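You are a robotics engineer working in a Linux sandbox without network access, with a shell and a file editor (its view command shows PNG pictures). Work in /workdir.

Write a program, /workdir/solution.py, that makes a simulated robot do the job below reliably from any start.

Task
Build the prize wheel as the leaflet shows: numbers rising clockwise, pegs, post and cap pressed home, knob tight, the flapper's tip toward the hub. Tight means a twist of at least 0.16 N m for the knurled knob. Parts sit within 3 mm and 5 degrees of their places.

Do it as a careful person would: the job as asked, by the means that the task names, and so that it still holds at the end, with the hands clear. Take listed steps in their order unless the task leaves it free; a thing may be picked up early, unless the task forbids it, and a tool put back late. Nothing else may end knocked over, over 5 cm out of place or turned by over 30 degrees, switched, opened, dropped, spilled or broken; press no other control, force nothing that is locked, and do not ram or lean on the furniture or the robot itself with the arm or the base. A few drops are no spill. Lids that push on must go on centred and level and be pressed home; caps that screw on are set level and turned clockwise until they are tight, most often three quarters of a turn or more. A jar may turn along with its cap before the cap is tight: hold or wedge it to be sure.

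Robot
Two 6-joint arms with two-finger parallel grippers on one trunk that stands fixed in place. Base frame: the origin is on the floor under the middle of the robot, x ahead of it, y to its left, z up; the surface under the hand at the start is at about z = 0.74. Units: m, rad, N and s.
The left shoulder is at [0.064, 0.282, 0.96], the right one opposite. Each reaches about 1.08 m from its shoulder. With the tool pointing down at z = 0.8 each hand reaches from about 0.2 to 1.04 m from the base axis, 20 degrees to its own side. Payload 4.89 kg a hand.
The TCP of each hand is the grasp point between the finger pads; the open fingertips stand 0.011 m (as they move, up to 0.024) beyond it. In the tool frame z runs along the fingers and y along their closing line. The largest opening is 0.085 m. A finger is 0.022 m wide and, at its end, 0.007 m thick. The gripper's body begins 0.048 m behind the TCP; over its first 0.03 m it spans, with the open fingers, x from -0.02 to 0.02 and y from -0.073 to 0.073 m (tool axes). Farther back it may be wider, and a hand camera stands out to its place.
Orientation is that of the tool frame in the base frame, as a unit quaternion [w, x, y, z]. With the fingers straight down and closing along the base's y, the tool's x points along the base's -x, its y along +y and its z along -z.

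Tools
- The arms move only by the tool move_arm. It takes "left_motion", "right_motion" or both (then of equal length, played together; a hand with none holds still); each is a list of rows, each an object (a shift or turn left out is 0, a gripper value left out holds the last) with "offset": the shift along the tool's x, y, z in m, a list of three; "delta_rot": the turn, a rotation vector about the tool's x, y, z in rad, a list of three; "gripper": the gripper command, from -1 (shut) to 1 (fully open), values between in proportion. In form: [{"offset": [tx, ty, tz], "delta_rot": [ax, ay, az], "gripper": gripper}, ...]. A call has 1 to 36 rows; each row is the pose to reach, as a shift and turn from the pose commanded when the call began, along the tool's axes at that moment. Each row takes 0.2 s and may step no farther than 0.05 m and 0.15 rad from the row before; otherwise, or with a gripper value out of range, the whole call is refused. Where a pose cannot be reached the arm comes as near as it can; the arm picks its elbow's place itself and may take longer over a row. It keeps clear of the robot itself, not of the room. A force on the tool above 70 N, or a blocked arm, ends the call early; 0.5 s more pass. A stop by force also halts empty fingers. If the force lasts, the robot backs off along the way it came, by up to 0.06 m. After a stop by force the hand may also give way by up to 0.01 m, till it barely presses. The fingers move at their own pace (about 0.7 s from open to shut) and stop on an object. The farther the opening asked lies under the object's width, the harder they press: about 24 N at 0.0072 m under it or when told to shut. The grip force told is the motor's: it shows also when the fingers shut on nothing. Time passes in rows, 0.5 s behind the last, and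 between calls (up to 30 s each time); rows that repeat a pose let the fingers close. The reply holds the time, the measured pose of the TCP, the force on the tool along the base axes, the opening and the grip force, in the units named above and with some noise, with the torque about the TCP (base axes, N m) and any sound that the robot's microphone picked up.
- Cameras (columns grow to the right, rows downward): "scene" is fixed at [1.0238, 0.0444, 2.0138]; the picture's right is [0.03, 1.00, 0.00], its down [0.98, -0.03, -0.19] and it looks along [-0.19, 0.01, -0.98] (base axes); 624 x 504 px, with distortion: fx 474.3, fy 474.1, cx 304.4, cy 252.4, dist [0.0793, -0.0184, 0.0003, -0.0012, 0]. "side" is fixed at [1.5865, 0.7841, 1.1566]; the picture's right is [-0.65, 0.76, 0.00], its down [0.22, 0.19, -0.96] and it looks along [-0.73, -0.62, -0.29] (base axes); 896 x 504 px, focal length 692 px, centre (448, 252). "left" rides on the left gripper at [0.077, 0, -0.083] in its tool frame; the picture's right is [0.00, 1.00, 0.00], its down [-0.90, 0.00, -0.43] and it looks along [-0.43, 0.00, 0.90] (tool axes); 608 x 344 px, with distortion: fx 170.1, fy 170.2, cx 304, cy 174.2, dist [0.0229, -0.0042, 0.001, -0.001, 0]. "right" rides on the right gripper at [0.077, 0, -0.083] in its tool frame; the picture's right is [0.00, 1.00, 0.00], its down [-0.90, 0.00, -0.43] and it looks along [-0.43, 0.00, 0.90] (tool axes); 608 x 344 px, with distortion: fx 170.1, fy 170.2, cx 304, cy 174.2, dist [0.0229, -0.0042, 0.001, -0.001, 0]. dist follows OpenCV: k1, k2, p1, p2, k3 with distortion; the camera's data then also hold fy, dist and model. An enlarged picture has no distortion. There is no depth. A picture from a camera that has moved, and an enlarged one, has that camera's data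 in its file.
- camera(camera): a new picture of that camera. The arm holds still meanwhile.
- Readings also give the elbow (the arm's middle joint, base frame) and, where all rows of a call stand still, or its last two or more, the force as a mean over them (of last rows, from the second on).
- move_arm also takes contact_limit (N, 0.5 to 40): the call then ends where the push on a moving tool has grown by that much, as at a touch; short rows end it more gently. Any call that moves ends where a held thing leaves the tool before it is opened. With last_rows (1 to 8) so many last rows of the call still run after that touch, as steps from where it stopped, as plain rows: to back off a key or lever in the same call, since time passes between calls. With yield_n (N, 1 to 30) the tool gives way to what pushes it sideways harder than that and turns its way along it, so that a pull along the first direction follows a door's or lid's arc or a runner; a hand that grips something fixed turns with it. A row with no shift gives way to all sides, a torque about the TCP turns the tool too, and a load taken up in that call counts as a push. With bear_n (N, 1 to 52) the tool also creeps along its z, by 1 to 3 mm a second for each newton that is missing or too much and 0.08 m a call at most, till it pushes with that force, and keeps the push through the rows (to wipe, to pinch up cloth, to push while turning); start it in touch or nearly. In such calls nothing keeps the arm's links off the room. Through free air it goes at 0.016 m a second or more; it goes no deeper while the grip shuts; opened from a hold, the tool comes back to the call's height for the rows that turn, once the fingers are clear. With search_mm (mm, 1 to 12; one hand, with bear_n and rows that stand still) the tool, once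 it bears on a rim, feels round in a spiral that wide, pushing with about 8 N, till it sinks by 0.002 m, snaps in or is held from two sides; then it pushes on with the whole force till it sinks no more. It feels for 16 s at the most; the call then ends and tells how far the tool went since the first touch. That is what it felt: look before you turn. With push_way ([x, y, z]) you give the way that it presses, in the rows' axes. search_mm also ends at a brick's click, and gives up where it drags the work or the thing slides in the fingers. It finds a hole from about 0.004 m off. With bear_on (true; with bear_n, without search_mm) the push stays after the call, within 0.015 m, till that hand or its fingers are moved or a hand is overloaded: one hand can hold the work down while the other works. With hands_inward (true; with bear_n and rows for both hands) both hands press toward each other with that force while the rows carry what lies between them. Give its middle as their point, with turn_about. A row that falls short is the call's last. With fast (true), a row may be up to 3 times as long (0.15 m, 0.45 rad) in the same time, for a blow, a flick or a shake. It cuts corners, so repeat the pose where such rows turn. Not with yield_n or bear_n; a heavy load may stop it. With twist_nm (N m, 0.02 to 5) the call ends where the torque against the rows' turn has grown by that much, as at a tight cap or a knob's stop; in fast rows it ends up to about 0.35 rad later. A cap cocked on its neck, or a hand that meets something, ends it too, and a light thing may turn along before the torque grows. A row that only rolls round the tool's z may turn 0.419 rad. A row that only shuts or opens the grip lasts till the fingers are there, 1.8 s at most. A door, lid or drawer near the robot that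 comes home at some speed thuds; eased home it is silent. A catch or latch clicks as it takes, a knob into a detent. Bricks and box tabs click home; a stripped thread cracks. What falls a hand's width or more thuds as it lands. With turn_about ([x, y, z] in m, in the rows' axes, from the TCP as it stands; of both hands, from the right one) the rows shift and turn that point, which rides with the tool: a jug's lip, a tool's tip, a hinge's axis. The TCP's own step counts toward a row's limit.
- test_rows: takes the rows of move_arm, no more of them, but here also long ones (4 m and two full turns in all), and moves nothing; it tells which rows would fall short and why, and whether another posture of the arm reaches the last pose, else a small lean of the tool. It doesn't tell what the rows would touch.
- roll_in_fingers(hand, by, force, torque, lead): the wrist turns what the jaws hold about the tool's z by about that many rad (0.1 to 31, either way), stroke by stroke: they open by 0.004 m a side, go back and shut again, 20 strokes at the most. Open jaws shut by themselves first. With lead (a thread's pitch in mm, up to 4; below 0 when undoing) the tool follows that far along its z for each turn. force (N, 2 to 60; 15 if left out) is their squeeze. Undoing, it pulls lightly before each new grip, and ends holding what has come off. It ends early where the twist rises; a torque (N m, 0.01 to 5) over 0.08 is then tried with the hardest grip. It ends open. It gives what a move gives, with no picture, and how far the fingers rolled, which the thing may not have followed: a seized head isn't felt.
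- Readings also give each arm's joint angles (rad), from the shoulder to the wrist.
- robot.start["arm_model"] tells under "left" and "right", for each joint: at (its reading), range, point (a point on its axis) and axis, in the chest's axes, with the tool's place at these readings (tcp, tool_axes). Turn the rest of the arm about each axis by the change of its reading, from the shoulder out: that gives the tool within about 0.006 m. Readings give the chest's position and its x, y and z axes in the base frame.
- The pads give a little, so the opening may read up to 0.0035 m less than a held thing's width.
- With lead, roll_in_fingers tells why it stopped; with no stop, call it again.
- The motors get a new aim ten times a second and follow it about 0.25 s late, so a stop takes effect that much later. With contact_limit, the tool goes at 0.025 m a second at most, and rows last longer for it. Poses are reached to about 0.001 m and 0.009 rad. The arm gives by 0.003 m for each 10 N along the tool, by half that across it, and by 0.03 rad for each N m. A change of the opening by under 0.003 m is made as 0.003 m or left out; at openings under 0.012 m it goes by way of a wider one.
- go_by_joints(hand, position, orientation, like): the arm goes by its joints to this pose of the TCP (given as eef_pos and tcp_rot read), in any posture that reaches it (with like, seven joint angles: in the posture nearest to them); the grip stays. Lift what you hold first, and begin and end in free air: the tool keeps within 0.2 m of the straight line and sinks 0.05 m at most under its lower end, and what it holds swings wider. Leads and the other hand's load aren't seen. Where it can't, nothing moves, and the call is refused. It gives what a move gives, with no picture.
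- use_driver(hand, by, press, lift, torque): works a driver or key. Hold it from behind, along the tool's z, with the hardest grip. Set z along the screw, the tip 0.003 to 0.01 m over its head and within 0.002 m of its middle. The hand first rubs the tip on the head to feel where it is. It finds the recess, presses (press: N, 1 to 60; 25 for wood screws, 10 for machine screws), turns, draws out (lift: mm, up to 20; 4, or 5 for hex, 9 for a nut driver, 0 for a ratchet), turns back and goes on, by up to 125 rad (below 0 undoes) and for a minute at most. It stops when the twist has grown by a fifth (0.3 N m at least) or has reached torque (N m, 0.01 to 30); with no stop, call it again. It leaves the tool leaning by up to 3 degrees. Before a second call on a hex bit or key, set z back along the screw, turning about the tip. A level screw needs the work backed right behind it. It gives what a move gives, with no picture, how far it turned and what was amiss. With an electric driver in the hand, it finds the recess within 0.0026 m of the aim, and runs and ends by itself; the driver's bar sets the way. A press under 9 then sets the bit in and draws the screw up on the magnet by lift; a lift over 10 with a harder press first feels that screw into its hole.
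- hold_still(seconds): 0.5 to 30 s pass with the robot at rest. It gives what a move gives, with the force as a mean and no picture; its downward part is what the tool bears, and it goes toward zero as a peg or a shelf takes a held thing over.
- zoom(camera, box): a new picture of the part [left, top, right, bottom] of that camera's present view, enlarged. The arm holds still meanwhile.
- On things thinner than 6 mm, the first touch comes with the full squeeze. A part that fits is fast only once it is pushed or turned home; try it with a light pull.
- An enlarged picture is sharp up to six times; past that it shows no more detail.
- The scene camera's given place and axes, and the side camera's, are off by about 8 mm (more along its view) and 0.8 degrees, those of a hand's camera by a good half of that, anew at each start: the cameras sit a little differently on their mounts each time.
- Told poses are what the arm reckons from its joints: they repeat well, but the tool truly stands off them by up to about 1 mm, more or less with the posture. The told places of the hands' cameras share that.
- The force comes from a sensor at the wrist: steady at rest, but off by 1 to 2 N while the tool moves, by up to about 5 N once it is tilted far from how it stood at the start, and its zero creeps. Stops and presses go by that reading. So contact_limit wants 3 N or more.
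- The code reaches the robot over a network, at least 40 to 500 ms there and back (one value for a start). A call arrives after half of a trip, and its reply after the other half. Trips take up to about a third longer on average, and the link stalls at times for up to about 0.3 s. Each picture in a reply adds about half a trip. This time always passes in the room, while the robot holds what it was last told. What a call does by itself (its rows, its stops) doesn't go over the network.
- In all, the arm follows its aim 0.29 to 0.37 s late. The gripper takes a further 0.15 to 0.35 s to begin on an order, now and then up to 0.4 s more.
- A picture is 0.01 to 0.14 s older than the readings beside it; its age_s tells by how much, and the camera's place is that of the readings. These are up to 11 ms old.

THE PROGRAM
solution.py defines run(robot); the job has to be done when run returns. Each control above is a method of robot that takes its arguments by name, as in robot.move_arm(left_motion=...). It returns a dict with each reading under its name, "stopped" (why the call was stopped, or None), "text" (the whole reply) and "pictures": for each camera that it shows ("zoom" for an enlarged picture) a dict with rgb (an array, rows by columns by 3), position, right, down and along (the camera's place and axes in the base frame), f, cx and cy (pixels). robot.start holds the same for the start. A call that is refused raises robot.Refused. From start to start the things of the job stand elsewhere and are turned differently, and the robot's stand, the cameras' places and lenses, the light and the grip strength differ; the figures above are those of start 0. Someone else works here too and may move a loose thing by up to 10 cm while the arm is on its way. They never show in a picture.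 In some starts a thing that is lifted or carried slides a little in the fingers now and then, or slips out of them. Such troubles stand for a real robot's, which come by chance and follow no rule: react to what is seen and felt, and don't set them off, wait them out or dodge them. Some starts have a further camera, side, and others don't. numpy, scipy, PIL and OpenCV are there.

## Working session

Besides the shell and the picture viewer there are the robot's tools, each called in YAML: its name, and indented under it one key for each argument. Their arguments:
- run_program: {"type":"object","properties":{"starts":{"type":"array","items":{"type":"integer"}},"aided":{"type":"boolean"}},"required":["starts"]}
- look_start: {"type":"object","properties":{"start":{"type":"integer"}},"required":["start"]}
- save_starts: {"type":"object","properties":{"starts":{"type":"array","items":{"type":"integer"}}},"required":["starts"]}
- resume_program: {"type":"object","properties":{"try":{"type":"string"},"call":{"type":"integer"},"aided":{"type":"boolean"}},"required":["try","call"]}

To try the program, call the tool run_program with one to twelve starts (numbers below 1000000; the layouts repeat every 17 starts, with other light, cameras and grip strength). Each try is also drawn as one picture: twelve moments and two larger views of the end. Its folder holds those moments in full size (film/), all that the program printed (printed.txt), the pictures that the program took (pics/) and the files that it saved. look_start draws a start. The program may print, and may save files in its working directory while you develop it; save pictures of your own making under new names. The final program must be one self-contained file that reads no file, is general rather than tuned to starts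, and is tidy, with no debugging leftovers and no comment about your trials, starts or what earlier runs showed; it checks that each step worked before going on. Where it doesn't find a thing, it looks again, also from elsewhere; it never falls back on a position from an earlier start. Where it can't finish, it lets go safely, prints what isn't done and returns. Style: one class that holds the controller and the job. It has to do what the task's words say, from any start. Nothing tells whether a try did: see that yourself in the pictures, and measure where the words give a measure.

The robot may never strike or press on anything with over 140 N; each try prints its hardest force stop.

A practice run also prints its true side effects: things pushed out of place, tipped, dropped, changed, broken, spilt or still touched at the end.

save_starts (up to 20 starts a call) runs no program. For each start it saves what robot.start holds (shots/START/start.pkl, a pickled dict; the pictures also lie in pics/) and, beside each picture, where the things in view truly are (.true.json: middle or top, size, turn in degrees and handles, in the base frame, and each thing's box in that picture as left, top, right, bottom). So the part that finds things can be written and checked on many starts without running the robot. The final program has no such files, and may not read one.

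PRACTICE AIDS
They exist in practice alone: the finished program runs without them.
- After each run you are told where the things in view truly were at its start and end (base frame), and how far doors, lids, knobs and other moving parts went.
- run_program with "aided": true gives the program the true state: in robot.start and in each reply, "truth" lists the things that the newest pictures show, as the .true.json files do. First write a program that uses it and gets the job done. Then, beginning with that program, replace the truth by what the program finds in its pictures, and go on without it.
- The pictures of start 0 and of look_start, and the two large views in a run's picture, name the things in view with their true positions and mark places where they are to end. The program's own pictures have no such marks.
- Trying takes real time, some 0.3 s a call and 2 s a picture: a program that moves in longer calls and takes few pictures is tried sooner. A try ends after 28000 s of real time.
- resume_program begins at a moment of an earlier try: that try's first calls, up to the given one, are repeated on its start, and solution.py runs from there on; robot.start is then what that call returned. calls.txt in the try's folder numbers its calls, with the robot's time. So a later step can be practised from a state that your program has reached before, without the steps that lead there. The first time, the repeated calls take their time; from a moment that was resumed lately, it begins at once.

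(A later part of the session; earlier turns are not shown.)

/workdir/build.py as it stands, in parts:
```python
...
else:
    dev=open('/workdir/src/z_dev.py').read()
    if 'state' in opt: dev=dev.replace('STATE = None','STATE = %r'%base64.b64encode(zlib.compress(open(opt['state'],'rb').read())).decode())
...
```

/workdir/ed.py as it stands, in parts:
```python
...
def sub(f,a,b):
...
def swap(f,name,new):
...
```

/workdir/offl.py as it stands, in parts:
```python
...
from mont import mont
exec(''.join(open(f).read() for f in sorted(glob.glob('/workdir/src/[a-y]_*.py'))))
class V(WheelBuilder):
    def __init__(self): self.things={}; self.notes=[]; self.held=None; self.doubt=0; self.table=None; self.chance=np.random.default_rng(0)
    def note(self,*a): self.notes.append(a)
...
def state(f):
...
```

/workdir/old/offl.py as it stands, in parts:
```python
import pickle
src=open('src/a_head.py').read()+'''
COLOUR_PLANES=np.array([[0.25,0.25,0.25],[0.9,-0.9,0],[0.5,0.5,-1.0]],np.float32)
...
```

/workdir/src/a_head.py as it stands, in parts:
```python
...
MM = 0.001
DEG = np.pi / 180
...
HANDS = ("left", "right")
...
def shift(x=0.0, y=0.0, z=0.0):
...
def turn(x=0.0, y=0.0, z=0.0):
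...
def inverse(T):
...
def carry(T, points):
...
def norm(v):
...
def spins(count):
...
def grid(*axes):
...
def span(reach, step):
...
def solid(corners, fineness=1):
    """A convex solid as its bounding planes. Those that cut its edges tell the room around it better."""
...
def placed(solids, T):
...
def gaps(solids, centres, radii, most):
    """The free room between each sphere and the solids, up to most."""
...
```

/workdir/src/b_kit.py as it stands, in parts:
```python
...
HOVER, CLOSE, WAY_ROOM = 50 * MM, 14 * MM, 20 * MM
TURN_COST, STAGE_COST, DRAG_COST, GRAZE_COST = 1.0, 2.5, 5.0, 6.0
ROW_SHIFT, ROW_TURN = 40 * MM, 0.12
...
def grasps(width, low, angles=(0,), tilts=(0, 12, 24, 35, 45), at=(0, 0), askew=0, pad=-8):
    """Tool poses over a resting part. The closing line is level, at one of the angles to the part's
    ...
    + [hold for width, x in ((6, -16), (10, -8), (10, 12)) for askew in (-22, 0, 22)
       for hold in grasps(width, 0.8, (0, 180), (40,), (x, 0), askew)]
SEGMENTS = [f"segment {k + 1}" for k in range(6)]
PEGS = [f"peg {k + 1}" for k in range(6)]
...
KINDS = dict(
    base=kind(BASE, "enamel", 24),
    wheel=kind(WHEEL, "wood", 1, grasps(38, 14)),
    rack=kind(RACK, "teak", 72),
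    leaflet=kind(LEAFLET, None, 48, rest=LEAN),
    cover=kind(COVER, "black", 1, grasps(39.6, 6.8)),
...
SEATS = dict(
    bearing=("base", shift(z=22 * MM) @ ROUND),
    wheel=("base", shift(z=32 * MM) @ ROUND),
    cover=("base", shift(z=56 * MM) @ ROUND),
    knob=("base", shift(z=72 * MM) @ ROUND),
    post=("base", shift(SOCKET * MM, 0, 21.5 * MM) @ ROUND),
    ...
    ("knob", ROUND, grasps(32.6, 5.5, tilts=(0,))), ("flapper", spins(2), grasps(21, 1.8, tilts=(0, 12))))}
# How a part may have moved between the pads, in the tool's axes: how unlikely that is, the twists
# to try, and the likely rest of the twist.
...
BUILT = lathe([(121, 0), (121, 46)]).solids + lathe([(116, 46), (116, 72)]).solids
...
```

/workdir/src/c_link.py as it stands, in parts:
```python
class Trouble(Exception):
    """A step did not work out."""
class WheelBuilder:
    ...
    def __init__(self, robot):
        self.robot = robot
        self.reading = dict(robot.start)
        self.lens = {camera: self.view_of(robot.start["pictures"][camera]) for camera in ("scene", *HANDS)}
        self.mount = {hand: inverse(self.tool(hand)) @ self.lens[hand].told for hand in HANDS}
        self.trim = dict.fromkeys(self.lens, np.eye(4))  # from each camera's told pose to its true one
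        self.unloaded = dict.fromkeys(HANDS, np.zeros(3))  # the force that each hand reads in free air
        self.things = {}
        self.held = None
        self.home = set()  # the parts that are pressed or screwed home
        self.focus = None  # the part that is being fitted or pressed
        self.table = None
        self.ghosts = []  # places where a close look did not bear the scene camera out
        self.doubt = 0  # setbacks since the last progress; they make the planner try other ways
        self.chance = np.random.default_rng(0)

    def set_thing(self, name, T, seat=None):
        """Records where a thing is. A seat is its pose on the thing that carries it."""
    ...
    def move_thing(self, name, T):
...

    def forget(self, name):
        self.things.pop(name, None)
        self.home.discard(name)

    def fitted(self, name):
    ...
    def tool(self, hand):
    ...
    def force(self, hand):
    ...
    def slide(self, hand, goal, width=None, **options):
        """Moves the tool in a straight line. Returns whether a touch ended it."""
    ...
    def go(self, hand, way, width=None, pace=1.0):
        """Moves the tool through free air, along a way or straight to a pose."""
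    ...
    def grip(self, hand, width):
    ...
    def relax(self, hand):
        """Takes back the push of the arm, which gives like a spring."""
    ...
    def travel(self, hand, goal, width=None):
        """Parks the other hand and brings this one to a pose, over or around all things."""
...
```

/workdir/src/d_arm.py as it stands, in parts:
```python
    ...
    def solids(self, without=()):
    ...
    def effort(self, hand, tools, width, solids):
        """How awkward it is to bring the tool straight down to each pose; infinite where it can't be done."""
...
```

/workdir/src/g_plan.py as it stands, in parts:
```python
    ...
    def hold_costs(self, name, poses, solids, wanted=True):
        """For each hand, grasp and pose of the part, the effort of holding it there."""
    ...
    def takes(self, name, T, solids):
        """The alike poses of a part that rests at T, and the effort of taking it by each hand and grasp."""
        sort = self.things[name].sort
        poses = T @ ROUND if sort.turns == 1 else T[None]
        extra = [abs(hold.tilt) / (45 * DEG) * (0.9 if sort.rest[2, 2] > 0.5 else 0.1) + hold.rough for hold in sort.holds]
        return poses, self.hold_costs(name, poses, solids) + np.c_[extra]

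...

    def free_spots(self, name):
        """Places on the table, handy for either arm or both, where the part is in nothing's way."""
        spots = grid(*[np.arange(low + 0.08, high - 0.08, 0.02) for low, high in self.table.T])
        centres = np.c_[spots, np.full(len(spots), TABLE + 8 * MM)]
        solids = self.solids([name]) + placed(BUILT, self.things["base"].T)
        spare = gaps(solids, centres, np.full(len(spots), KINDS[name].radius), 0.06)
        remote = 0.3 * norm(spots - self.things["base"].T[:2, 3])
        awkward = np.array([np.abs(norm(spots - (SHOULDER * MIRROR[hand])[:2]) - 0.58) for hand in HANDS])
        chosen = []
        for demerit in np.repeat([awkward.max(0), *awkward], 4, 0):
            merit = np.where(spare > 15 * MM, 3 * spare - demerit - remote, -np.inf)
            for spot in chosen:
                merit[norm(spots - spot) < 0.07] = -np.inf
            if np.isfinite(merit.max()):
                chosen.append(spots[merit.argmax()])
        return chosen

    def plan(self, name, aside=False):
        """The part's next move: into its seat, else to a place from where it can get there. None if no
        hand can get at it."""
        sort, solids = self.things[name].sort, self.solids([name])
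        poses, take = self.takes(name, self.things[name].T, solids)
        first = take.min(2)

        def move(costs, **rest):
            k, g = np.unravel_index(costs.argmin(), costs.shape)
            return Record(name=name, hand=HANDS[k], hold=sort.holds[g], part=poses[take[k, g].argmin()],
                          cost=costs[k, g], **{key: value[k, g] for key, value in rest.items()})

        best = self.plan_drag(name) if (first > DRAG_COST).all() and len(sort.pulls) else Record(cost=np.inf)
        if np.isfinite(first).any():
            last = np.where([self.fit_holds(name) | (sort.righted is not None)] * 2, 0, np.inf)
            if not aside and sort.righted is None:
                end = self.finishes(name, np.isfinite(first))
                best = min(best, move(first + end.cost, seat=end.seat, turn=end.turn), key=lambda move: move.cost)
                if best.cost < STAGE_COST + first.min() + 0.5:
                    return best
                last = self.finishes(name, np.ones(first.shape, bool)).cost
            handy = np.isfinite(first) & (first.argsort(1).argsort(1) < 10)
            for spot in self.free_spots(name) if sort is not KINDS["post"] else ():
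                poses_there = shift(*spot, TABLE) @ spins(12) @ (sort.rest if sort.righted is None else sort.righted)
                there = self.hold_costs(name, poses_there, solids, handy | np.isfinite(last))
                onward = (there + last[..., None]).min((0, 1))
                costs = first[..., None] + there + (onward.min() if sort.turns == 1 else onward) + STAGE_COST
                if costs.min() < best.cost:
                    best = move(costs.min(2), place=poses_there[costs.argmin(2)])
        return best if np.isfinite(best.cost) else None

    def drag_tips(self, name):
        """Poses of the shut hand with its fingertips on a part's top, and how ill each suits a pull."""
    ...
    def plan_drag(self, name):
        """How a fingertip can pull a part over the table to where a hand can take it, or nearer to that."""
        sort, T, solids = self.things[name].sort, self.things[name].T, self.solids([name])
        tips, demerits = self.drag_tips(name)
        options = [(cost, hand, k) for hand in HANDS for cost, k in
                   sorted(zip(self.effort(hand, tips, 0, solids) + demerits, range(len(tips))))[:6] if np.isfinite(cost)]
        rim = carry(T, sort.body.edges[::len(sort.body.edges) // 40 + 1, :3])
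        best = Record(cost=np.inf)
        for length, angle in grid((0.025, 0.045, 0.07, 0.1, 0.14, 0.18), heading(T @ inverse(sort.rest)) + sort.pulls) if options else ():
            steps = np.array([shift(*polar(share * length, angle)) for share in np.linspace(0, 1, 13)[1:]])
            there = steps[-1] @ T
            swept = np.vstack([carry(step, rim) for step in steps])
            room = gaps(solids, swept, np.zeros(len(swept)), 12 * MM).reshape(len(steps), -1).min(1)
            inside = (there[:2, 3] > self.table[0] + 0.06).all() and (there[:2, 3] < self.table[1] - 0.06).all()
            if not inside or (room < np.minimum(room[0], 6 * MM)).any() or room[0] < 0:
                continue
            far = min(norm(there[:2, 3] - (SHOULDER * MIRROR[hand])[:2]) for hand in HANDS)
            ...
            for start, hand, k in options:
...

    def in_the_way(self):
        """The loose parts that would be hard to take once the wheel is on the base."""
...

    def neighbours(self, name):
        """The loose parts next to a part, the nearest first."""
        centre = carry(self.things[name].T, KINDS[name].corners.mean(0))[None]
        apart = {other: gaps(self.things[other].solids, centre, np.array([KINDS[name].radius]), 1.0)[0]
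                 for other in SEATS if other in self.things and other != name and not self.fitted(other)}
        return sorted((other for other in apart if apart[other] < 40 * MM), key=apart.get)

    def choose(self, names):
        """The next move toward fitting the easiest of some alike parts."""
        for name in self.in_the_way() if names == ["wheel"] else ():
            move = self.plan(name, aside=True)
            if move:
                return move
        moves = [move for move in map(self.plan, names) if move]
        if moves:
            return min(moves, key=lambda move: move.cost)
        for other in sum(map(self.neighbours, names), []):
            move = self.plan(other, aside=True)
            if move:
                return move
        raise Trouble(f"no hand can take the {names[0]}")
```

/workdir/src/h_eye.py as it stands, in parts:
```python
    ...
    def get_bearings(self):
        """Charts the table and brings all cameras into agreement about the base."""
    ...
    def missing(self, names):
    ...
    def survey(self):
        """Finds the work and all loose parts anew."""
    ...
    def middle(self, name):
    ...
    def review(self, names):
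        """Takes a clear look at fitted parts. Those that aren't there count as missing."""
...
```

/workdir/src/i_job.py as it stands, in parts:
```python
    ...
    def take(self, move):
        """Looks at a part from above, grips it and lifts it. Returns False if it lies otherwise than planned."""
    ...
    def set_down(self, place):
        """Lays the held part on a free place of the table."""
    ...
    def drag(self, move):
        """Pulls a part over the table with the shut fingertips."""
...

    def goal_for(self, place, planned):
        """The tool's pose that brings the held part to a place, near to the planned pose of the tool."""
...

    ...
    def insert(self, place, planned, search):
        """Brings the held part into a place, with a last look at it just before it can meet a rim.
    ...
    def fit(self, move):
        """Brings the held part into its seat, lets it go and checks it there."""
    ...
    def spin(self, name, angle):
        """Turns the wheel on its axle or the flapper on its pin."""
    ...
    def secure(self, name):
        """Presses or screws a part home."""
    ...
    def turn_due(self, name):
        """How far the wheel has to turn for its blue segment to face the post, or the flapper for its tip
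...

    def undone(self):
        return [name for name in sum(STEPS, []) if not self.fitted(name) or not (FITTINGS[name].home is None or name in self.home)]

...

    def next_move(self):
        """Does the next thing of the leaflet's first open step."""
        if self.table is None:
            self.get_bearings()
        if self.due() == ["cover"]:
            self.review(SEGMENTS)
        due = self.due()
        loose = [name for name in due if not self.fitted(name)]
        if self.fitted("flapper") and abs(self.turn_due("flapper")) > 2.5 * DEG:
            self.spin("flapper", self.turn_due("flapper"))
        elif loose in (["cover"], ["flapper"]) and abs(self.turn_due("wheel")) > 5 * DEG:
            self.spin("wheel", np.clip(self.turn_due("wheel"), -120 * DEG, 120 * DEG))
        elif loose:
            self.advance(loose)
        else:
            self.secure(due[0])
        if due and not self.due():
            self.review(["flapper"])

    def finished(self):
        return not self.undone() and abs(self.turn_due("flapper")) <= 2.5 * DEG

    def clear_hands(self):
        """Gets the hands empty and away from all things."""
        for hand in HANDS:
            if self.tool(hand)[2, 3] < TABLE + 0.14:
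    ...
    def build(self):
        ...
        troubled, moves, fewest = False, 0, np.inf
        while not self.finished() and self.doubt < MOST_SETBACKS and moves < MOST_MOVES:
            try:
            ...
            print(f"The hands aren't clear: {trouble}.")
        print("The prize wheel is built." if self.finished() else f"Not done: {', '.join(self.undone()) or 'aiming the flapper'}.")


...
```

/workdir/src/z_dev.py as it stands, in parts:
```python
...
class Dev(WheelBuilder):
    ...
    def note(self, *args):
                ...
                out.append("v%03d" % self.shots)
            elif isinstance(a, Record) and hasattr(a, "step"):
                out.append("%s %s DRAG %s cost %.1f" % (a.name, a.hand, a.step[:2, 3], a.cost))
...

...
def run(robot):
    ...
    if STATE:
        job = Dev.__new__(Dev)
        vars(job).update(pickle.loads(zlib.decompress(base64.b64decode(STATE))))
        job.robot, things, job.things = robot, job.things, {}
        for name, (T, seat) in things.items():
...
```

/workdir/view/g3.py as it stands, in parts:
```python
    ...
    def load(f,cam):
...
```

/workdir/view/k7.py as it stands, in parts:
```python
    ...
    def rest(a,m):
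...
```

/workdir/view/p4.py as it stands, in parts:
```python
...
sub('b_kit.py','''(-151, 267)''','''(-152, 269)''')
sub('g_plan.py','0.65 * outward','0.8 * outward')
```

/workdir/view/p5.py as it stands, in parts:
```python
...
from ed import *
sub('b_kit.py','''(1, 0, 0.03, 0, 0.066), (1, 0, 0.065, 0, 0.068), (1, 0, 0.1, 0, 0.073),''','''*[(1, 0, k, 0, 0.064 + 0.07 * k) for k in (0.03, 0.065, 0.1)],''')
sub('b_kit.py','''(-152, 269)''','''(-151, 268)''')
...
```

```bash
cd /workdir && cp -r src old/src_0900 && cat > /tmp/e2.py <<'EOF'
import sys; sys.path.insert(0,'/workdir')
from ed import *
sub('a_head.py','TURN_COST, STAGE_COST, DRAG_COST, GRAZE_COST = 1.0, 2.5, 5.0, 6.0','TURN_COST, STAGE_COST, DRAG_COST, SHOVE_COST, GRAZE_COST = 1.0, 2.5, 5.0, 6.0, 10.0')
sub('b_kit.py','''       for hold in grasps(width, 0.8, (0, 180), (40,), (x, 0), askew)]
''','''       for hold in grasps(width, 0.8, (0, 180), (40,), (x, 0), askew)] \\
    + [hold for y in (-9.5, 9.5) for hold in grasps(36, 1, (90, 270), (0,), (-2, y))]
''')
sub('b_kit.py','''# How a part may have moved between the pads''','''# The things that may be slid aside for a while: the grasps for that, how wide the fingers come, and the
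# steps to try, in each thing's own level axes.
FIXTURES = dict(
    leaflet=Record(tools=shift(-306 * MM, 0, -1.5 * MM) @ turn(y=90 * DEG) @ turn(z=90 * DEG) @ spins(2),
                   width=3 * MM, span=40 * MM, steps=grid([0], span(0.32, 0.04), [0])),
    rack=Record(tools=np.array([hold.tool for x in span(115, 57.5) for hold in grasps(30, 4, (0, 180), (0,), (x, 0))]),
                width=30 * MM, span=44 * MM, steps=grid(span(0.16, 0.08), (-0.034, -0.022, 0, 0.022, 0.034), [0])))
# How a part may have moved between the pads''')
sub('c_link.py','''        self.table = None
''','''        self.places = {}  # where the fixtures stood before they were slid aside
        self.table = None
''')
sub('c_link.py','''    def forget(self, name):''','''    def move_fixture(self, name, step):
        """Records that the leaflet has slid, or the rack with the post in it."""
        for other in self.with_load(name):
            self.set_thing(other, shift(*step) @ self.things[other].T)

    def with_load(self, name):
        laden = name == "rack" and "post" in self.loose() and self.things["post"].sort is KINDS["post"]
        return [name, "post"] if laden else [name]

    def loose(self):
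        return [name for name in SEATS if name in self.things and not self.fitted(name)]

    def forget(self, name):''')
sub('g_plan.py','''(0.9 if sort.rest[2, 2] > 0.5 else 0.1) + hold.rough for hold in sort.holds]''',
'''(0.9 if sort.rest[2, 2] > 0.5 else 0.1) + hold.rough
                 + GRAZE_COST * (hold.width < 8 * MM) for hold in sort.holds]  # a peg may spring away from a grip on its stem''')
sub('g_plan.py','''    def free_spots(self, name):''','''    def free_spots(self, name, lane=()):''')
sub('g_plan.py','''        solids = self.solids([name]) + placed(BUILT, self.things["base"].T)
''','''        solids = [*self.solids([name]), *placed(BUILT, self.things["base"].T), *lane]
''')
sub('g_plan.py','''    def plan(self, name, aside=False):
        """The part's next move: into its seat, else to a place from where it can get there. None if no
        hand can get at it."""''','''    def plan(self, name, aside=False, lane=()):
        """The part's next move: into its seat, else to a place outside the lane from where it can get there.
        None if no hand can get at it."""''')
sub('g_plan.py','''self.plan_drag(name) if (first > DRAG_COST).all() and len(sort.pulls) else''','''self.plan_drag(name) if (first > DRAG_COST).all() else''')
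sub('g_plan.py','''self.free_spots(name) if sort is not''','''self.free_spots(name, lane) if sort is not''')
sub('g_plan.py','''self.hold_costs(name, poses_there, solids, handy''','''self.hold_costs(name, poses_there, [*solids, *lane], handy''')
sub('g_plan.py','''        tips, demerits = self.drag_tips(name)
''','''        best = Record(cost=np.inf)
        if not len(sort.pulls):
            return best
        tips, demerits = self.drag_tips(name)
''')
sub('g_plan.py','''        best = Record(cost=np.inf)
        for length, angle''','''        for length, angle''')
sub('g_plan.py','''    def in_the_way(self):''','''    def reach_cost(self, name):
        """The least effort of getting a part away from where it lies."""
        cost = self.takes(name, self.things[name].T, self.solids([name]))[1].min(initial=np.inf)
        return min(cost, self.plan_drag(name).cost) if cost > DRAG_COST else cost

    def supposing(self, fixture, step, question, *arguments):
        """The answer to a question if a fixture were slid by a step."""
        things = dict(self.things)
        self.move_fixture(fixture, step)
        answer, self.things = question(*arguments), things
        return answer

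    def plan_shove(self, fixture, step):
        """How a hand can slide a fixture by a step, the lane that it sweeps, and the things that lie in that."""
        thing, handle = self.things[fixture], FIXTURES[fixture]
        corners = carry(thing.T, thing.sort.corners)
        lane, blockers = [solid(np.vstack([corners, corners + step]), 3)], []
        for name in [name for name in self.things if name not in self.with_load(fixture)]:
            points = np.vstack([carry(self.things[name].T, KINDS[name].body.edges[:, :3]), *[s.corners for s in self.things[name].solids]])
            now, then = (gaps(solids, points, np.zeros(len(points)), 6 * MM).min() for solids in (thing.solids, lane))
            if then < now - 1 * MM:
                blockers.append(name)

        def efforts():
            return [self.effort(hand, self.things[fixture].T @ handle.tools, handle.span, self.solids([fixture])) for hand in HANDS]

        costs = np.max([self.supposing(fixture, share * step, efforts) for share in (0, 0.5, 1)], 0)
        k, g = np.unravel_index(costs.argmin(), costs.shape)
        across = corners[:, 1] + step[1]
        able = set(blockers) <= set(self.loose()) and self.table[0, 1] < across.min() and across.max() < self.table[1, 1]
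        return Record(name=fixture, hand=HANDS[k], tool=thing.T @ handle.tools[g], shove=step, lane=lane, blockers=blockers,
                      cost=costs[k, g] + 4 * norm(step) + STAGE_COST * len(blockers) if able else np.inf)

    def plan_room(self, name):
        """The next move toward sliding aside the fixture that keeps the hands from a part. None if that gains nothing."""
        best, least = None, self.reach_cost(name) - SHOVE_COST
        shoves = [self.plan_shove(fixture, (self.things[fixture].T @ inverse(KINDS[fixture].rest))[:3, :3] @ step)
                  for fixture, handle in FIXTURES.items() if fixture in self.things and least > 0
                  for step in handle.steps if step.any()]
        for shove in sorted(shoves, key=lambda shove: shove.cost):
            if shove.cost < least and name not in shove.blockers:
                cost = shove.cost + self.supposing(shove.name, shove.shove, self.reach_cost, name)
                moves = [self.plan(other, True, shove.lane) for other in shove.blockers if cost < least] + [shove]
                if cost < least and all(moves):
                    best, least = moves[0], cost
        return best

    def displaced(self):
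        """The fixtures that aren't back in their places, with the steps that lead there."""
        steps = {name: (place - self.things[name].T)[:3, 3] * (1, 1, 0) for name, place in self.places.items() if name in self.things}
        return {name: step for name, step in steps.items() if norm(step) > 12 * MM}

    def plan_return(self):
        """While a fixture is aside: the move that fetches a part which it would block, else the one that puts it back."""
        for fixture, step in self.displaced().items():
            shove = self.plan_shove(fixture, step)
            for name in self.loose():
                then = self.supposing(fixture, step, self.reach_cost, name)
                if name in shove.blockers or (then > SHOVE_COST and then > SHOVE_COST + self.reach_cost(name)):
                    move = self.plan(name, True, shove.lane) or (name in self.due() and self.plan(name, False, shove.lane))
                    if move:
                        return move
            if np.isfinite(shove.cost) and not shove.blockers:
                return shove
        return None

    def in_the_way(self):''')
swap('g_plan.py','neighbours','''    def neighbours(self, name):
        """The loose parts next to a part, the nearest first."""
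        apart = {other: gaps(self.things[other].solids, self.middle(name)[None], np.array([KINDS[name].radius]), 1.0)[0]
                 for other in self.loose() if other != name}
        return sorted((other for other in apart if apart[other] < 40 * MM), key=apart.get)
''')
swap('g_plan.py','choose','''    def choose(self, names):
        """The next move toward fitting the easiest of some alike parts."""
        for name in self.in_the_way() if names == ["wheel"] else ():
            move = self.plan_room(name) or self.plan(name, aside=True)
            if move:
                return move
        moves = [move for move in map(self.plan, names) if move]
        if moves:
            move = min(moves, key=lambda move: move.cost)
            return self.plan_room(move.name) or move
        for name in names:
            move = self.plan_room(name)
            for other in self.neighbours(name):
                move = move or self.plan(other, aside=True)
            if move:
                return move
        raise Trouble(f"no hand can take the {names[0]}")
''')
sub('i_job.py','''    def goal_for(self, place, planned):''','''    def shove(self, move):
        """Grips a fixture and slides it over the table."""
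        hand, name, handle = move.hand, move.name, FIXTURES[move.name]
        self.travel(hand, move.tool @ shift(z=-HOVER), handle.span)
        try:
            if self.slide(hand, move.tool, contact_limit=4):
                raise Trouble(f"the fingers met something at the {name}")
            self.grip(hand, 0)
            self.note("pinched", name, self.width(hand), self.force(hand))
            if abs(self.width(hand) - handle.width) > 1 * MM + 0.1 * handle.width:
                raise Trouble(f"the fingers missed the {name}")
            self.places.setdefault(name, self.things[name].T)
            if self.slide(hand, shift(*move.shove) @ move.tool, contact_limit=8):
                raise Trouble(f"the {name} doesn't slide freely")
        finally:
            self.move_fixture(name, (self.tool(hand) - move.tool)[:3, 3] * (1, 1, 0) * (self.width(hand) < handle.span - 6 * MM))
            self.relax(hand)
            self.grip(hand, handle.span)
            self.go(hand, self.tool(hand) @ shift(z=-HOVER), pace=0.5)
        self.survey()

    def goal_for(self, place, planned):''')
swap('i_job.py','advance','''    def carry_out(self, move):
        self.note("plan", move)
        if hasattr(move, "shove"):
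            self.shove(move)
        elif hasattr(move, "step"):
            self.drag(move)
        elif getattr(move, "turn", 0):
            self.spin("wheel", move.turn)
        elif not self.take(move):
            return
        elif hasattr(move, "place"):
            self.set_down(move.place)
        else:
            self.fit(move)
''')
swap('i_job.py','next_move','''    def next_move(self):
        """Does the next thing of the leaflet's first open step, once a fixture that was slid aside is back."""
        if self.table is None:
            self.get_bearings()
        if self.due() == ["cover"]:
            self.review(SEGMENTS)
        due, errand = self.due(), self.plan_return()
        loose = [name for name in due if not self.fitted(name)]
        if errand:
            self.carry_out(errand)
        elif self.fitted("flapper") and abs(self.turn_due("flapper")) > 2.5 * DEG:
            self.spin("flapper", self.turn_due("flapper"))
        elif loose in (["cover"], ["flapper"]) and abs(self.turn_due("wheel")) > 5 * DEG:
            self.spin("wheel", np.clip(self.turn_due("wheel"), -120 * DEG, 120 * DEG))
        elif loose and self.missing(loose) == loose:
            raise Trouble(f"the {loose[0]} isn't to be seen")
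        elif loose:
            self.carry_out(self.choose([name for name in loose if name in self.things]))
        elif due:
            self.secure(due[0])
        else:
            raise Trouble(f"the {min(self.displaced())} can't be put back")
        if due and not self.due():
            self.review(["flapper"])
''')
swap('i_job.py','finished','''    def left_to_do(self):
        askew = self.fitted("flapper") and abs(self.turn_due("flapper")) > 2.5 * DEG
        return self.undone() + ["aiming the flapper"] * askew + [f"putting the {name} back" for name in self.displaced()]
''')
sub('i_job.py','''        while not self.finished() and''','''        while self.left_to_do() and''')
sub('i_job.py','''        print("The prize wheel is built." if self.finished() else f"Not done: {', '.join(self.undone()) or 'aiming the flapper'}.")''',
'''        print(f"Not done: {', '.join(self.left_to_do())}." if self.left_to_do() else "The prize wheel is built.")''')
sub('i_job.py','''        elif self.fitted("flapper") and abs(self.turn_due("flapper")) > 2.5 * DEG:''','''        elif self.flapper_askew():''')
sub('i_job.py','''        askew = self.fitted("flapper") and abs(self.turn_due("flapper")) > 2.5 * DEG
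        return self.undone() + ["aiming the flapper"] * askew +''','''        return self.undone() + ["aiming the flapper"] * self.flapper_askew() +''')
sub('i_job.py','''    def undone(self):''','''    def flapper_askew(self):
        return self.fitted("flapper") and bool(abs(self.turn_due("flapper")) > 2.5 * DEG)

    def undone(self):''')
sub('z_dev.py','''            elif isinstance(a, Record) and hasattr(a, "step"):''','''            elif isinstance(a, Record) and hasattr(a, "shove"):
                out.append("%s %s SHOVE %s cost %.1f" % (a.name, a.hand, a.shove[:2], a.cost))
            elif isinstance(a, Record) and hasattr(a, "step"):''')
sub('z_dev.py','''        job = Dev.__new__(Dev)
''','''        job = Dev.__new__(Dev)
        job.places = {}
''')
EOF
python3 /tmp/e2.py && sed -i 's/def __init__(self): self.things={};/def __init__(self): self.things={}; self.places={}; self.home=set();/' offl.py && python3 build.py && cat > sim.py <<'EOF'
"""planner-only simulation of the job"""
from offl import *
def show(m):
    n=m.name
    if hasattr(m,'shove'): return n[:4]+':%sSHOVE(%.2f,%.2f)/%.1f'%(m.hand[0].upper(),*m.shove[:2],m.cost)
    if hasattr(m,'step'): return n[:3]+n[-1]+':%sDRAG(%.2f,%.2f)/%.1f'%(m.hand[0].upper(),*m.step[:2,3],m.cost)
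    return n[:3]+n[-1]+':%s%+d%s%s/%.1f'%(m.hand[0].upper(),round(m.hold.tilt/DEG),'~'*m.hold.rough,'STEM'*(m.hold.width<0.008),m.cost)+('>(%.2f,%.2f)'%tuple(m.place[:2,3]) if hasattr(m,'place') else 'T%d'%round(m.turn/DEG) if m.turn else '')
def layout(s):
    S=V()
    for n,T in pickle.load(open(f'survey/layout{s}.pkl','rb')).items(): S.set_thing(n,T)
    b=S.things['base'].T[:2,3]; S.table=np.array([[b[0]-0.42,b[1]-0.58],[b[0]+0.4,b[1]+0.6]])
    return S
def nxt(S):
    S.home={n for n in SEATS if S.fitted(n)}
    return S.plan_return() or (S.choose([n for n in S.due() if not S.fitted(n)]) if S.due() else None)
def do(S,m):
    n=m.name
    if hasattr(m,'shove'): S.places.setdefault(n,S.things[n].T); S.move_fixture(n,m.shove)
    elif hasattr(m,'step'): S.set_thing(n,m.step@S.things[n].T)
    elif hasattr(m,'place'): S.set_thing(n,m.place)
    else:
        host=SEATS[n][0]
        if m.turn: S.move_thing(host,S.things[host].T@turn(z=m.turn))
        seat=m.seat if n!='post' else SEATS[n][1][0]
        S.set_thing(n,S.things[host].T@seat,seat)
def play(S,until=None,least=1.5):
    out=[]
    for k in range(80):
        t=time.time()
        try: m=nxt(S)
        except Trouble as e: return out+['NONE '+str(e)]
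        if m is None: return out+['LEFT']*len(S.displaced())
        if m.cost>least or hasattr(m,'shove'): out.append(show(m)+('[%.0fs]'%(time.time()-t) if time.time()-t>4 else ''))
        do(S,m)
        if until and until(S,m): return out
    return out+['ENDLESS']
if __name__=='__main__':
    for a in sys.argv[1:]:
        S=layout(int(a)) if a.isdigit() else state(a); S.doubt=0; t=time.time()
        out=play(S); print(a,'%.0fs'%(time.time()-t),' '.join(out),flush=True)
EOF
python3 sim.py runs/043_start211/state0094.pkl runs/043_start211/state0517.pkl runs/043_start213/state0063.pkl runs/043_start213/state0086.pkl runs/043_start213/state0475.pkl; python3 - <<'EOF'
import sys; sys.path.insert(0,'/workdir')
from offl import *
S=state(sorted(glob.glob('runs/043_start205/state*.pkl'),key=lambda f:f)[1]); print(S.things['leaflet'].T[:3,3],S.things['base'].T[:3,3], len(S.things))
EOF
ls runs/043_start205/state*|head -3
```

```text
[ 0.835 -0.031  0.74 ] [ 0.609 -0.01   0.74 ] 22
runs/043_start205/state0001.pkl
runs/043_start205/state0059.pkl
runs/043_start205/state0075.pklTraceback (most recent call last):
  File "/tmp/e2.py", line 3, in <module>
    sub('a_head.py','TURN_COST, STAGE_COST, DRAG_COST, GRAZE_COST = 1.0, 2.5, 5.0, 6.0','TURN_COST, STAGE_COST, DRAG_COST, SHOVE_COST, GRAZE_COST = 1.0, 2.5, 5.0, 6.0, 10.0')
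    ~~~^^^^^^^^^^^^^^^^^^^^^^^^^^^^^^^^^^^^^^^^^^^^^^^^^^^^^^^^^^^^^^^^^^^^^^^^^^^^^^^^^^^^^^^^^^^^^^^^^^^^^^^^^^^^^^^^^^^^^^^^^^^^^^^^^^^^^^^^^^^^^^^^^^^^^^^^^^^^^^^^^^^^^^^
  File "/workdir/ed.py", line 3, in sub
    f='/workdir/src/'+f; s=open(f).read(); assert s.count(a)==1,(f,s.count(a),a); open(f,'w').write(s.replace(a,b))
                                                  ^^^^^^^^^^^^^
AssertionError: ('/workdir/src/a_head.py', 0, 'TURN_COST, STAGE_COST, DRAG_COST, GRAZE_COST = 1.0, 2.5, 5.0, 6.0')
python3.13: can't open file '/workdir/sim.py': [Errno 2] No such file or directory
```

```bash
cd /workdir && cat /tmp/e2.py && ls src old && wc -l src/*
```

```text
import sys; sys.path.insert(0,'/workdir')
from ed import *
sub('a_head.py','TURN_COST, STAGE_COST, DRAG_COST, GRAZE_COST = 1.0, 2.5, 5.0, 6.0','TURN_COST, STAGE_COST, DRAG_COST, SHOVE_COST, GRAZE_COST = 1.0, 2.5, 5.0, 6.0, 10.0')
sub('b_kit.py','''       for hold in grasps(width, 0.8, (0, 180), (40,), (x, 0), askew)]
''','''       for hold in grasps(width, 0.8, (0, 180), (40,), (x, 0), askew)] \\
    + [hold for y in (-9.5, 9.5) for hold in grasps(36, 1, (90, 270), (0,), (-2, y))]
''')
sub('b_kit.py','''# How a part may have moved between the pads''','''# The things that may be slid aside for a while: the grasps for that, how wide the fingers come, and the
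# steps to try, in each thing's own level axes.
FIXTURES = dict(
    leaflet=Record(tools=shift(-306 * MM, 0, -1.5 * MM) @ turn(y=90 * DEG) @ turn(z=90 * DEG) @ spins(2),
                   width=3 * MM, span=40 * MM, steps=grid([0], span(0.32, 0.04), [0])),
    rack=Record(tools=np.array([hold.tool for x in span(115, 57.5) for hold in grasps(30, 4, (0, 180), (0,), (x, 0))]),
                width=30 * MM, span=44 * MM, steps=grid(span(0.16, 0.08), (-0.034, -0.022, 0, 0.022, 0.034), [0])))
# How a part may have moved between the pads''')
sub('c_link.py','''        self.table = None
''','''        self.places = {}  # where the fixtures stood before they were slid aside
        self.table = None
''')
sub('c_link.py','''    def forget(self, name):''','''    def move_fixture(self, name, step):
        """Records that the leaflet has slid, or the rack with the post in it."""
        for other in self.with_load(name):
            self.set_thing(other, shift(*step) @ self.things[other].T)

    def with_load(self, name):
        laden = name == "rack" and "post" in self.loose() and self.things["post"].sort is KINDS["post"]
        return [name, "post"] if laden else [name]

    def loose(self):
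        return [name for name in SEATS if name in self.things and not self.fitted(name)]

    def forget(self, name):''')
sub('g_plan.py','''(0.9 if sort.rest[2, 2] > 0.5 else 0.1) + hold.rough for hold in sort.holds]''',
'''(0.9 if sort.rest[2, 2] > 0.5 else 0.1) + hold.rough
                 + GRAZE_COST * (hold.width < 8 * MM) for hold in sort.holds]  # a peg may spring away from a grip on its stem''')
sub('g_plan.py','''    def free_spots(self, name):''','''    def free_spots(self, name, lane=()):''')
sub('g_plan.py','''        solids = self.solids([name]) + placed(BUILT, self.things["base"].T)
''','''        solids = [*self.solids([name]), *placed(BUILT, self.things["base"].T), *lane]
''')
sub('g_plan.py','''    def plan(self, name, aside=False):
        """The part's next move: into its seat, else to a place from where it can get there. None if no
        hand can get at it."""''','''    def plan(self, name, aside=False, lane=()):
        """The part's next move: into its seat, else to a place outside the lane from where it can get there.
        None if no hand can get at it."""''')
sub('g_plan.py','''self.plan_drag(name) if (first > DRAG_COST).all() and len(sort.pulls) else''','''self.plan_drag(name) if (first > DRAG_COST).all() else''')
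sub('g_plan.py','''self.free_spots(name) if sort is not''','''self.free_spots(name, lane) if sort is not''')
sub('g_plan.py','''self.hold_costs(name, poses_there, solids, handy''','''self.hold_costs(name, poses_there, [*solids, *lane], handy''')
sub('g_plan.py','''        tips, demerits = self.drag_tips(name)
''','''        best = Record(cost=np.inf)
        if not len(sort.pulls):
            return best
        tips, demerits = self.drag_tips(name)
''')
sub('g_plan.py','''        best = Record(cost=np.inf)
        for length, angle''','''        for length, angle''')
sub('g_plan.py','''    def in_the_way(self):''','''    def reach_cost(self, name):
        """The least effort of getting a part away from where it lies."""
        cost = self.takes(name, self.things[name].T, self.solids([name]))[1].min(initial=np.inf)
        return min(cost, self.plan_drag(name).cost) if cost > DRAG_COST else cost

    def supposing(self, fixture, step, question, *arguments):
        """The answer to a question if a fixture were slid by a step."""
        things = dict(self.things)
        self.move_fixture(fixture, step)
        answer, self.things = question(*arguments), things
        return answer

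    def plan_shove(self, fixture, step):
        """How a hand can slide a fixture by a step, the lane that it sweeps, and the things that lie in that."""
        thing, handle = self.things[fixture], FIXTURES[fixture]
        corners = carry(thing.T, thing.sort.corners)
        lane, blockers = [solid(np.vstack([corners, corners + step]), 3)], []
        for name in [name for name in self.things if name not in self.with_load(fixture)]:
            points = np.vstack([carry(self.things[name].T, KINDS[name].body.edges[:, :3]), *[s.corners for s in self.things[name].solids]])
            now, then = (gaps(solids, points, np.zeros(len(points)), 6 * MM).min() for solids in (thing.solids, lane))
            if then < now - 1 * MM:
                blockers.append(name)

        def efforts():
            return [self.effort(hand, self.things[fixture].T @ handle.tools, handle.span, self.solids([fixture])) for hand in HANDS]

        costs = np.max([self.supposing(fixture, share * step, efforts) for share in (0, 0.5, 1)], 0)
        k, g = np.unravel_index(costs.argmin(), costs.shape)
        across = corners[:, 1] + step[1]
        able = set(blockers) <= set(self.loose()) and self.table[0, 1] < across.min() and across.max() < self.table[1, 1]
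        return Record(name=fixture, hand=HANDS[k], tool=thing.T @ handle.tools[g], shove=step, lane=lane, blockers=blockers,
                      cost=costs[k, g] + 4 * norm(step) + STAGE_COST * len(blockers) if able else np.inf)

    def plan_room(self, name):
        """The next move toward sliding aside the fixture that keeps the hands from a part. None if that gains nothing."""
        best, least = None, self.reach_cost(name) - SHOVE_COST
        shoves = [self.plan_shove(fixture, (self.things[fixture].T @ inverse(KINDS[fixture].rest))[:3, :3] @ step)
                  for fixture, handle in FIXTURES.items() if fixture in self.things and least > 0
                  for step in handle.steps if step.any()]
        for shove in sorted(shoves, key=lambda shove: shove.cost):
            if shove.cost < least and name not in shove.blockers:
                cost = shove.cost + self.supposing(shove.name, shove.shove, self.reach_cost, name)
                moves = [self.plan(other, True, shove.lane) for other in shove.blockers if cost < least] + [shove]
                if cost < least and all(moves):
                    best, least = moves[0], cost
        return best

    def displaced(self):
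        """The fixtures that aren't back in their places, with the steps that lead there."""
        steps = {name: (place - self.things[name].T)[:3, 3] * (1, 1, 0) for name, place in self.places.items() if name in self.things}
        return {name: step for name, step in steps.items() if norm(step) > 12 * MM}

    def plan_return(self):
        """While a fixture is aside: the move that fetches a part which it would block, else the one that puts it back."""
        for fixture, step in self.displaced().items():
            shove = self.plan_shove(fixture, step)
            for name in self.loose():
                then = self.supposing(fixture, step, self.reach_cost, name)
                if name in shove.blockers or (then > SHOVE_COST and then > SHOVE_COST + self.reach_cost(name)):
                    move = self.plan(name, True, shove.lane) or (name in self.due() and self.plan(name, False, shove.lane))
                    if move:
                        return move
            if np.isfinite(shove.cost) and not shove.blockers:
                return shove
        return None

    def in_the_way(self):''')
swap('g_plan.py','neighbours','''    def neighbours(self, name):
        """The loose parts next to a part, the nearest first."""
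        apart = {other: gaps(self.things[other].solids, self.middle(name)[None], np.array([KINDS[name].radius]), 1.0)[0]
                 for other in self.loose() if other != name}
        return sorted((other for other in apart if apart[other] < 40 * MM), key=apart.get)
''')
swap('g_plan.py','choose','''    def choose(self, names):
        """The next move toward fitting the easiest of some alike parts."""
        for name in self.in_the_way() if names == ["wheel"] else ():
            move = self.plan_room(name) or self.plan(name, aside=True)
            if move:
                return move
        moves = [move for move in map(self.plan, names) if move]
        if moves:
            move = min(moves, key=lambda move: move.cost)
            return self.plan_room(move.name) or move
        for name in names:
            move = self.plan_room(name)
            for other in self.neighbours(name):
                move = move or self.plan(other, aside=True)
            if move:
                return move
        raise Trouble(f"no hand can take the {names[0]}")
''')
sub('i_job.py','''    def goal_for(self, place, planned):''','''    def shove(self, move):
        """Grips a fixture and slides it over the table."""
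        hand, name, handle = move.hand, move.name, FIXTURES[move.name]
        self.travel(hand, move.tool @ shift(z=-HOVER), handle.span)
        try:
            if self.slide(hand, move.tool, contact_limit=4):
                raise Trouble(f"the fingers met something at the {name}")
            self.grip(hand, 0)
            self.note("pinched", name, self.width(hand), self.force(hand))
            if abs(self.width(hand) - handle.width) > 1 * MM + 0.1 * handle.width:
                raise Trouble(f"the fingers missed the {name}")
            self.places.setdefault(name, self.things[name].T)
            if self.slide(hand, shift(*move.shove) @ move.tool, contact_limit=8):
                raise Trouble(f"the {name} doesn't slide freely")
        finally:
            self.move_fixture(name, (self.tool(hand) - move.tool)[:3, 3] * (1, 1, 0) * (self.width(hand) < handle.span - 6 * MM))
            self.relax(hand)
            self.grip(hand, handle.span)
            self.go(hand, self.tool(hand) @ shift(z=-HOVER), pace=0.5)
        self.survey()

    def goal_for(self, place, planned):''')
swap('i_job.py','advance','''    def carry_out(self, move):
        self.note("plan", move)
        if hasattr(move, "shove"):
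            self.shove(move)
        elif hasattr(move, "step"):
            self.drag(move)
        elif getattr(move, "turn", 0):
            self.spin("wheel", move.turn)
        elif not self.take(move):
            return
        elif hasattr(move, "place"):
            self.set_down(move.place)
        else:
            self.fit(move)
''')
swap('i_job.py','next_move','''    def next_move(self):
        """Does the next thing of the leaflet's first open step, once a fixture that was slid aside is back."""
        if self.table is None:
            self.get_bearings()
        if self.due() == ["cover"]:
            self.review(SEGMENTS)
        due, errand = self.due(), self.plan_return()
        loose = [name for name in due if not self.fitted(name)]
        if errand:
            self.carry_out(errand)
        elif self.fitted("flapper") and abs(self.turn_due("flapper")) > 2.5 * DEG:
            self.spin("flapper", self.turn_due("flapper"))
        elif loose in (["cover"], ["flapper"]) and abs(self.turn_due("wheel")) > 5 * DEG:
            self.spin("wheel", np.clip(self.turn_due("wheel"), -120 * DEG, 120 * DEG))
        elif loose and self.missing(loose) == loose:
            raise Trouble(f"the {loose[0]} isn't to be seen")
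        elif loose:
            self.carry_out(self.choose([name for name in loose if name in self.things]))
        elif due:
            self.secure(due[0])
        else:
            raise Trouble(f"the {min(self.displaced())} can't be put back")
        if due and not self.due():
            self.review(["flapper"])
''')
swap('i_job.py','finished','''    def left_to_do(self):
        askew = self.fitted("flapper") and abs(self.turn_due("flapper")) > 2.5 * DEG
        return self.undone() + ["aiming the flapper"] * askew + [f"putting the {name} back" for name in self.displaced()]
''')
sub('i_job.py','''        while not self.finished() and''','''        while self.left_to_do() and''')
sub('i_job.py','''        print("The prize wheel is built." if self.finished() else f"Not done: {', '.join(self.undone()) or 'aiming the flapper'}.")''',
'''        print(f"Not done: {', '.join(self.left_to_do())}." if self.left_to_do() else "The prize wheel is built.")''')
sub('i_job.py','''        elif self.fitted("flapper") and abs(self.turn_due("flapper")) > 2.5 * DEG:''','''        elif self.flapper_askew():''')
sub('i_job.py','''        askew = self.fitted("flapper") and abs(self.turn_due("flapper")) > 2.5 * DEG
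        return self.undone() + ["aiming the flapper"] * askew +''','''        return self.undone() + ["aiming the flapper"] * self.flapper_askew() +''')
sub('i_job.py','''    def undone(self):''','''    def flapper_askew(self):
        return self.fitted("flapper") and bool(abs(self.turn_due("flapper")) > 2.5 * DEG)

    def undone(self):''')
sub('z_dev.py','''            elif isinstance(a, Record) and hasattr(a, "step"):''','''            elif isinstance(a, Record) and hasattr(a, "shove"):
                out.append("%s %s SHOVE %s cost %.1f" % (a.name, a.hand, a.shove[:2], a.cost))
            elif isinstance(a, Record) and hasattr(a, "step"):''')
sub('z_dev.py','''        job = Dev.__new__(Dev)
''','''        job = Dev.__new__(Dev)
        job.places = {}
''')
old:
ba.py
det1.py
det2.py
exlib.py
geo.py
metro1.py
metro2.py
metro3.py
metro4.py
metro5.py
metro6.py
offl.py
ortho.py
src
src_0225
src_0400
src_0430
src_0515
src_0610
src_0730
src_0810
src_0900
src_2200

src:
a_head.py
b_kit.py
c_link.py
d_arm.py
e_fit.py
f_find.py
g_plan.py
h_eye.py
i_job.py
z_dev.py
   222 src/a_head.py
   213 src/b_kit.py
   153 src/c_link.py
   111 src/d_arm.py
   127 src/e_fit.py
   149 src/f_find.py
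   178 src/g_plan.py
   325 src/h_eye.py
   361 src/i_job.py
    89 src/z_dev.py
  1928 total
```

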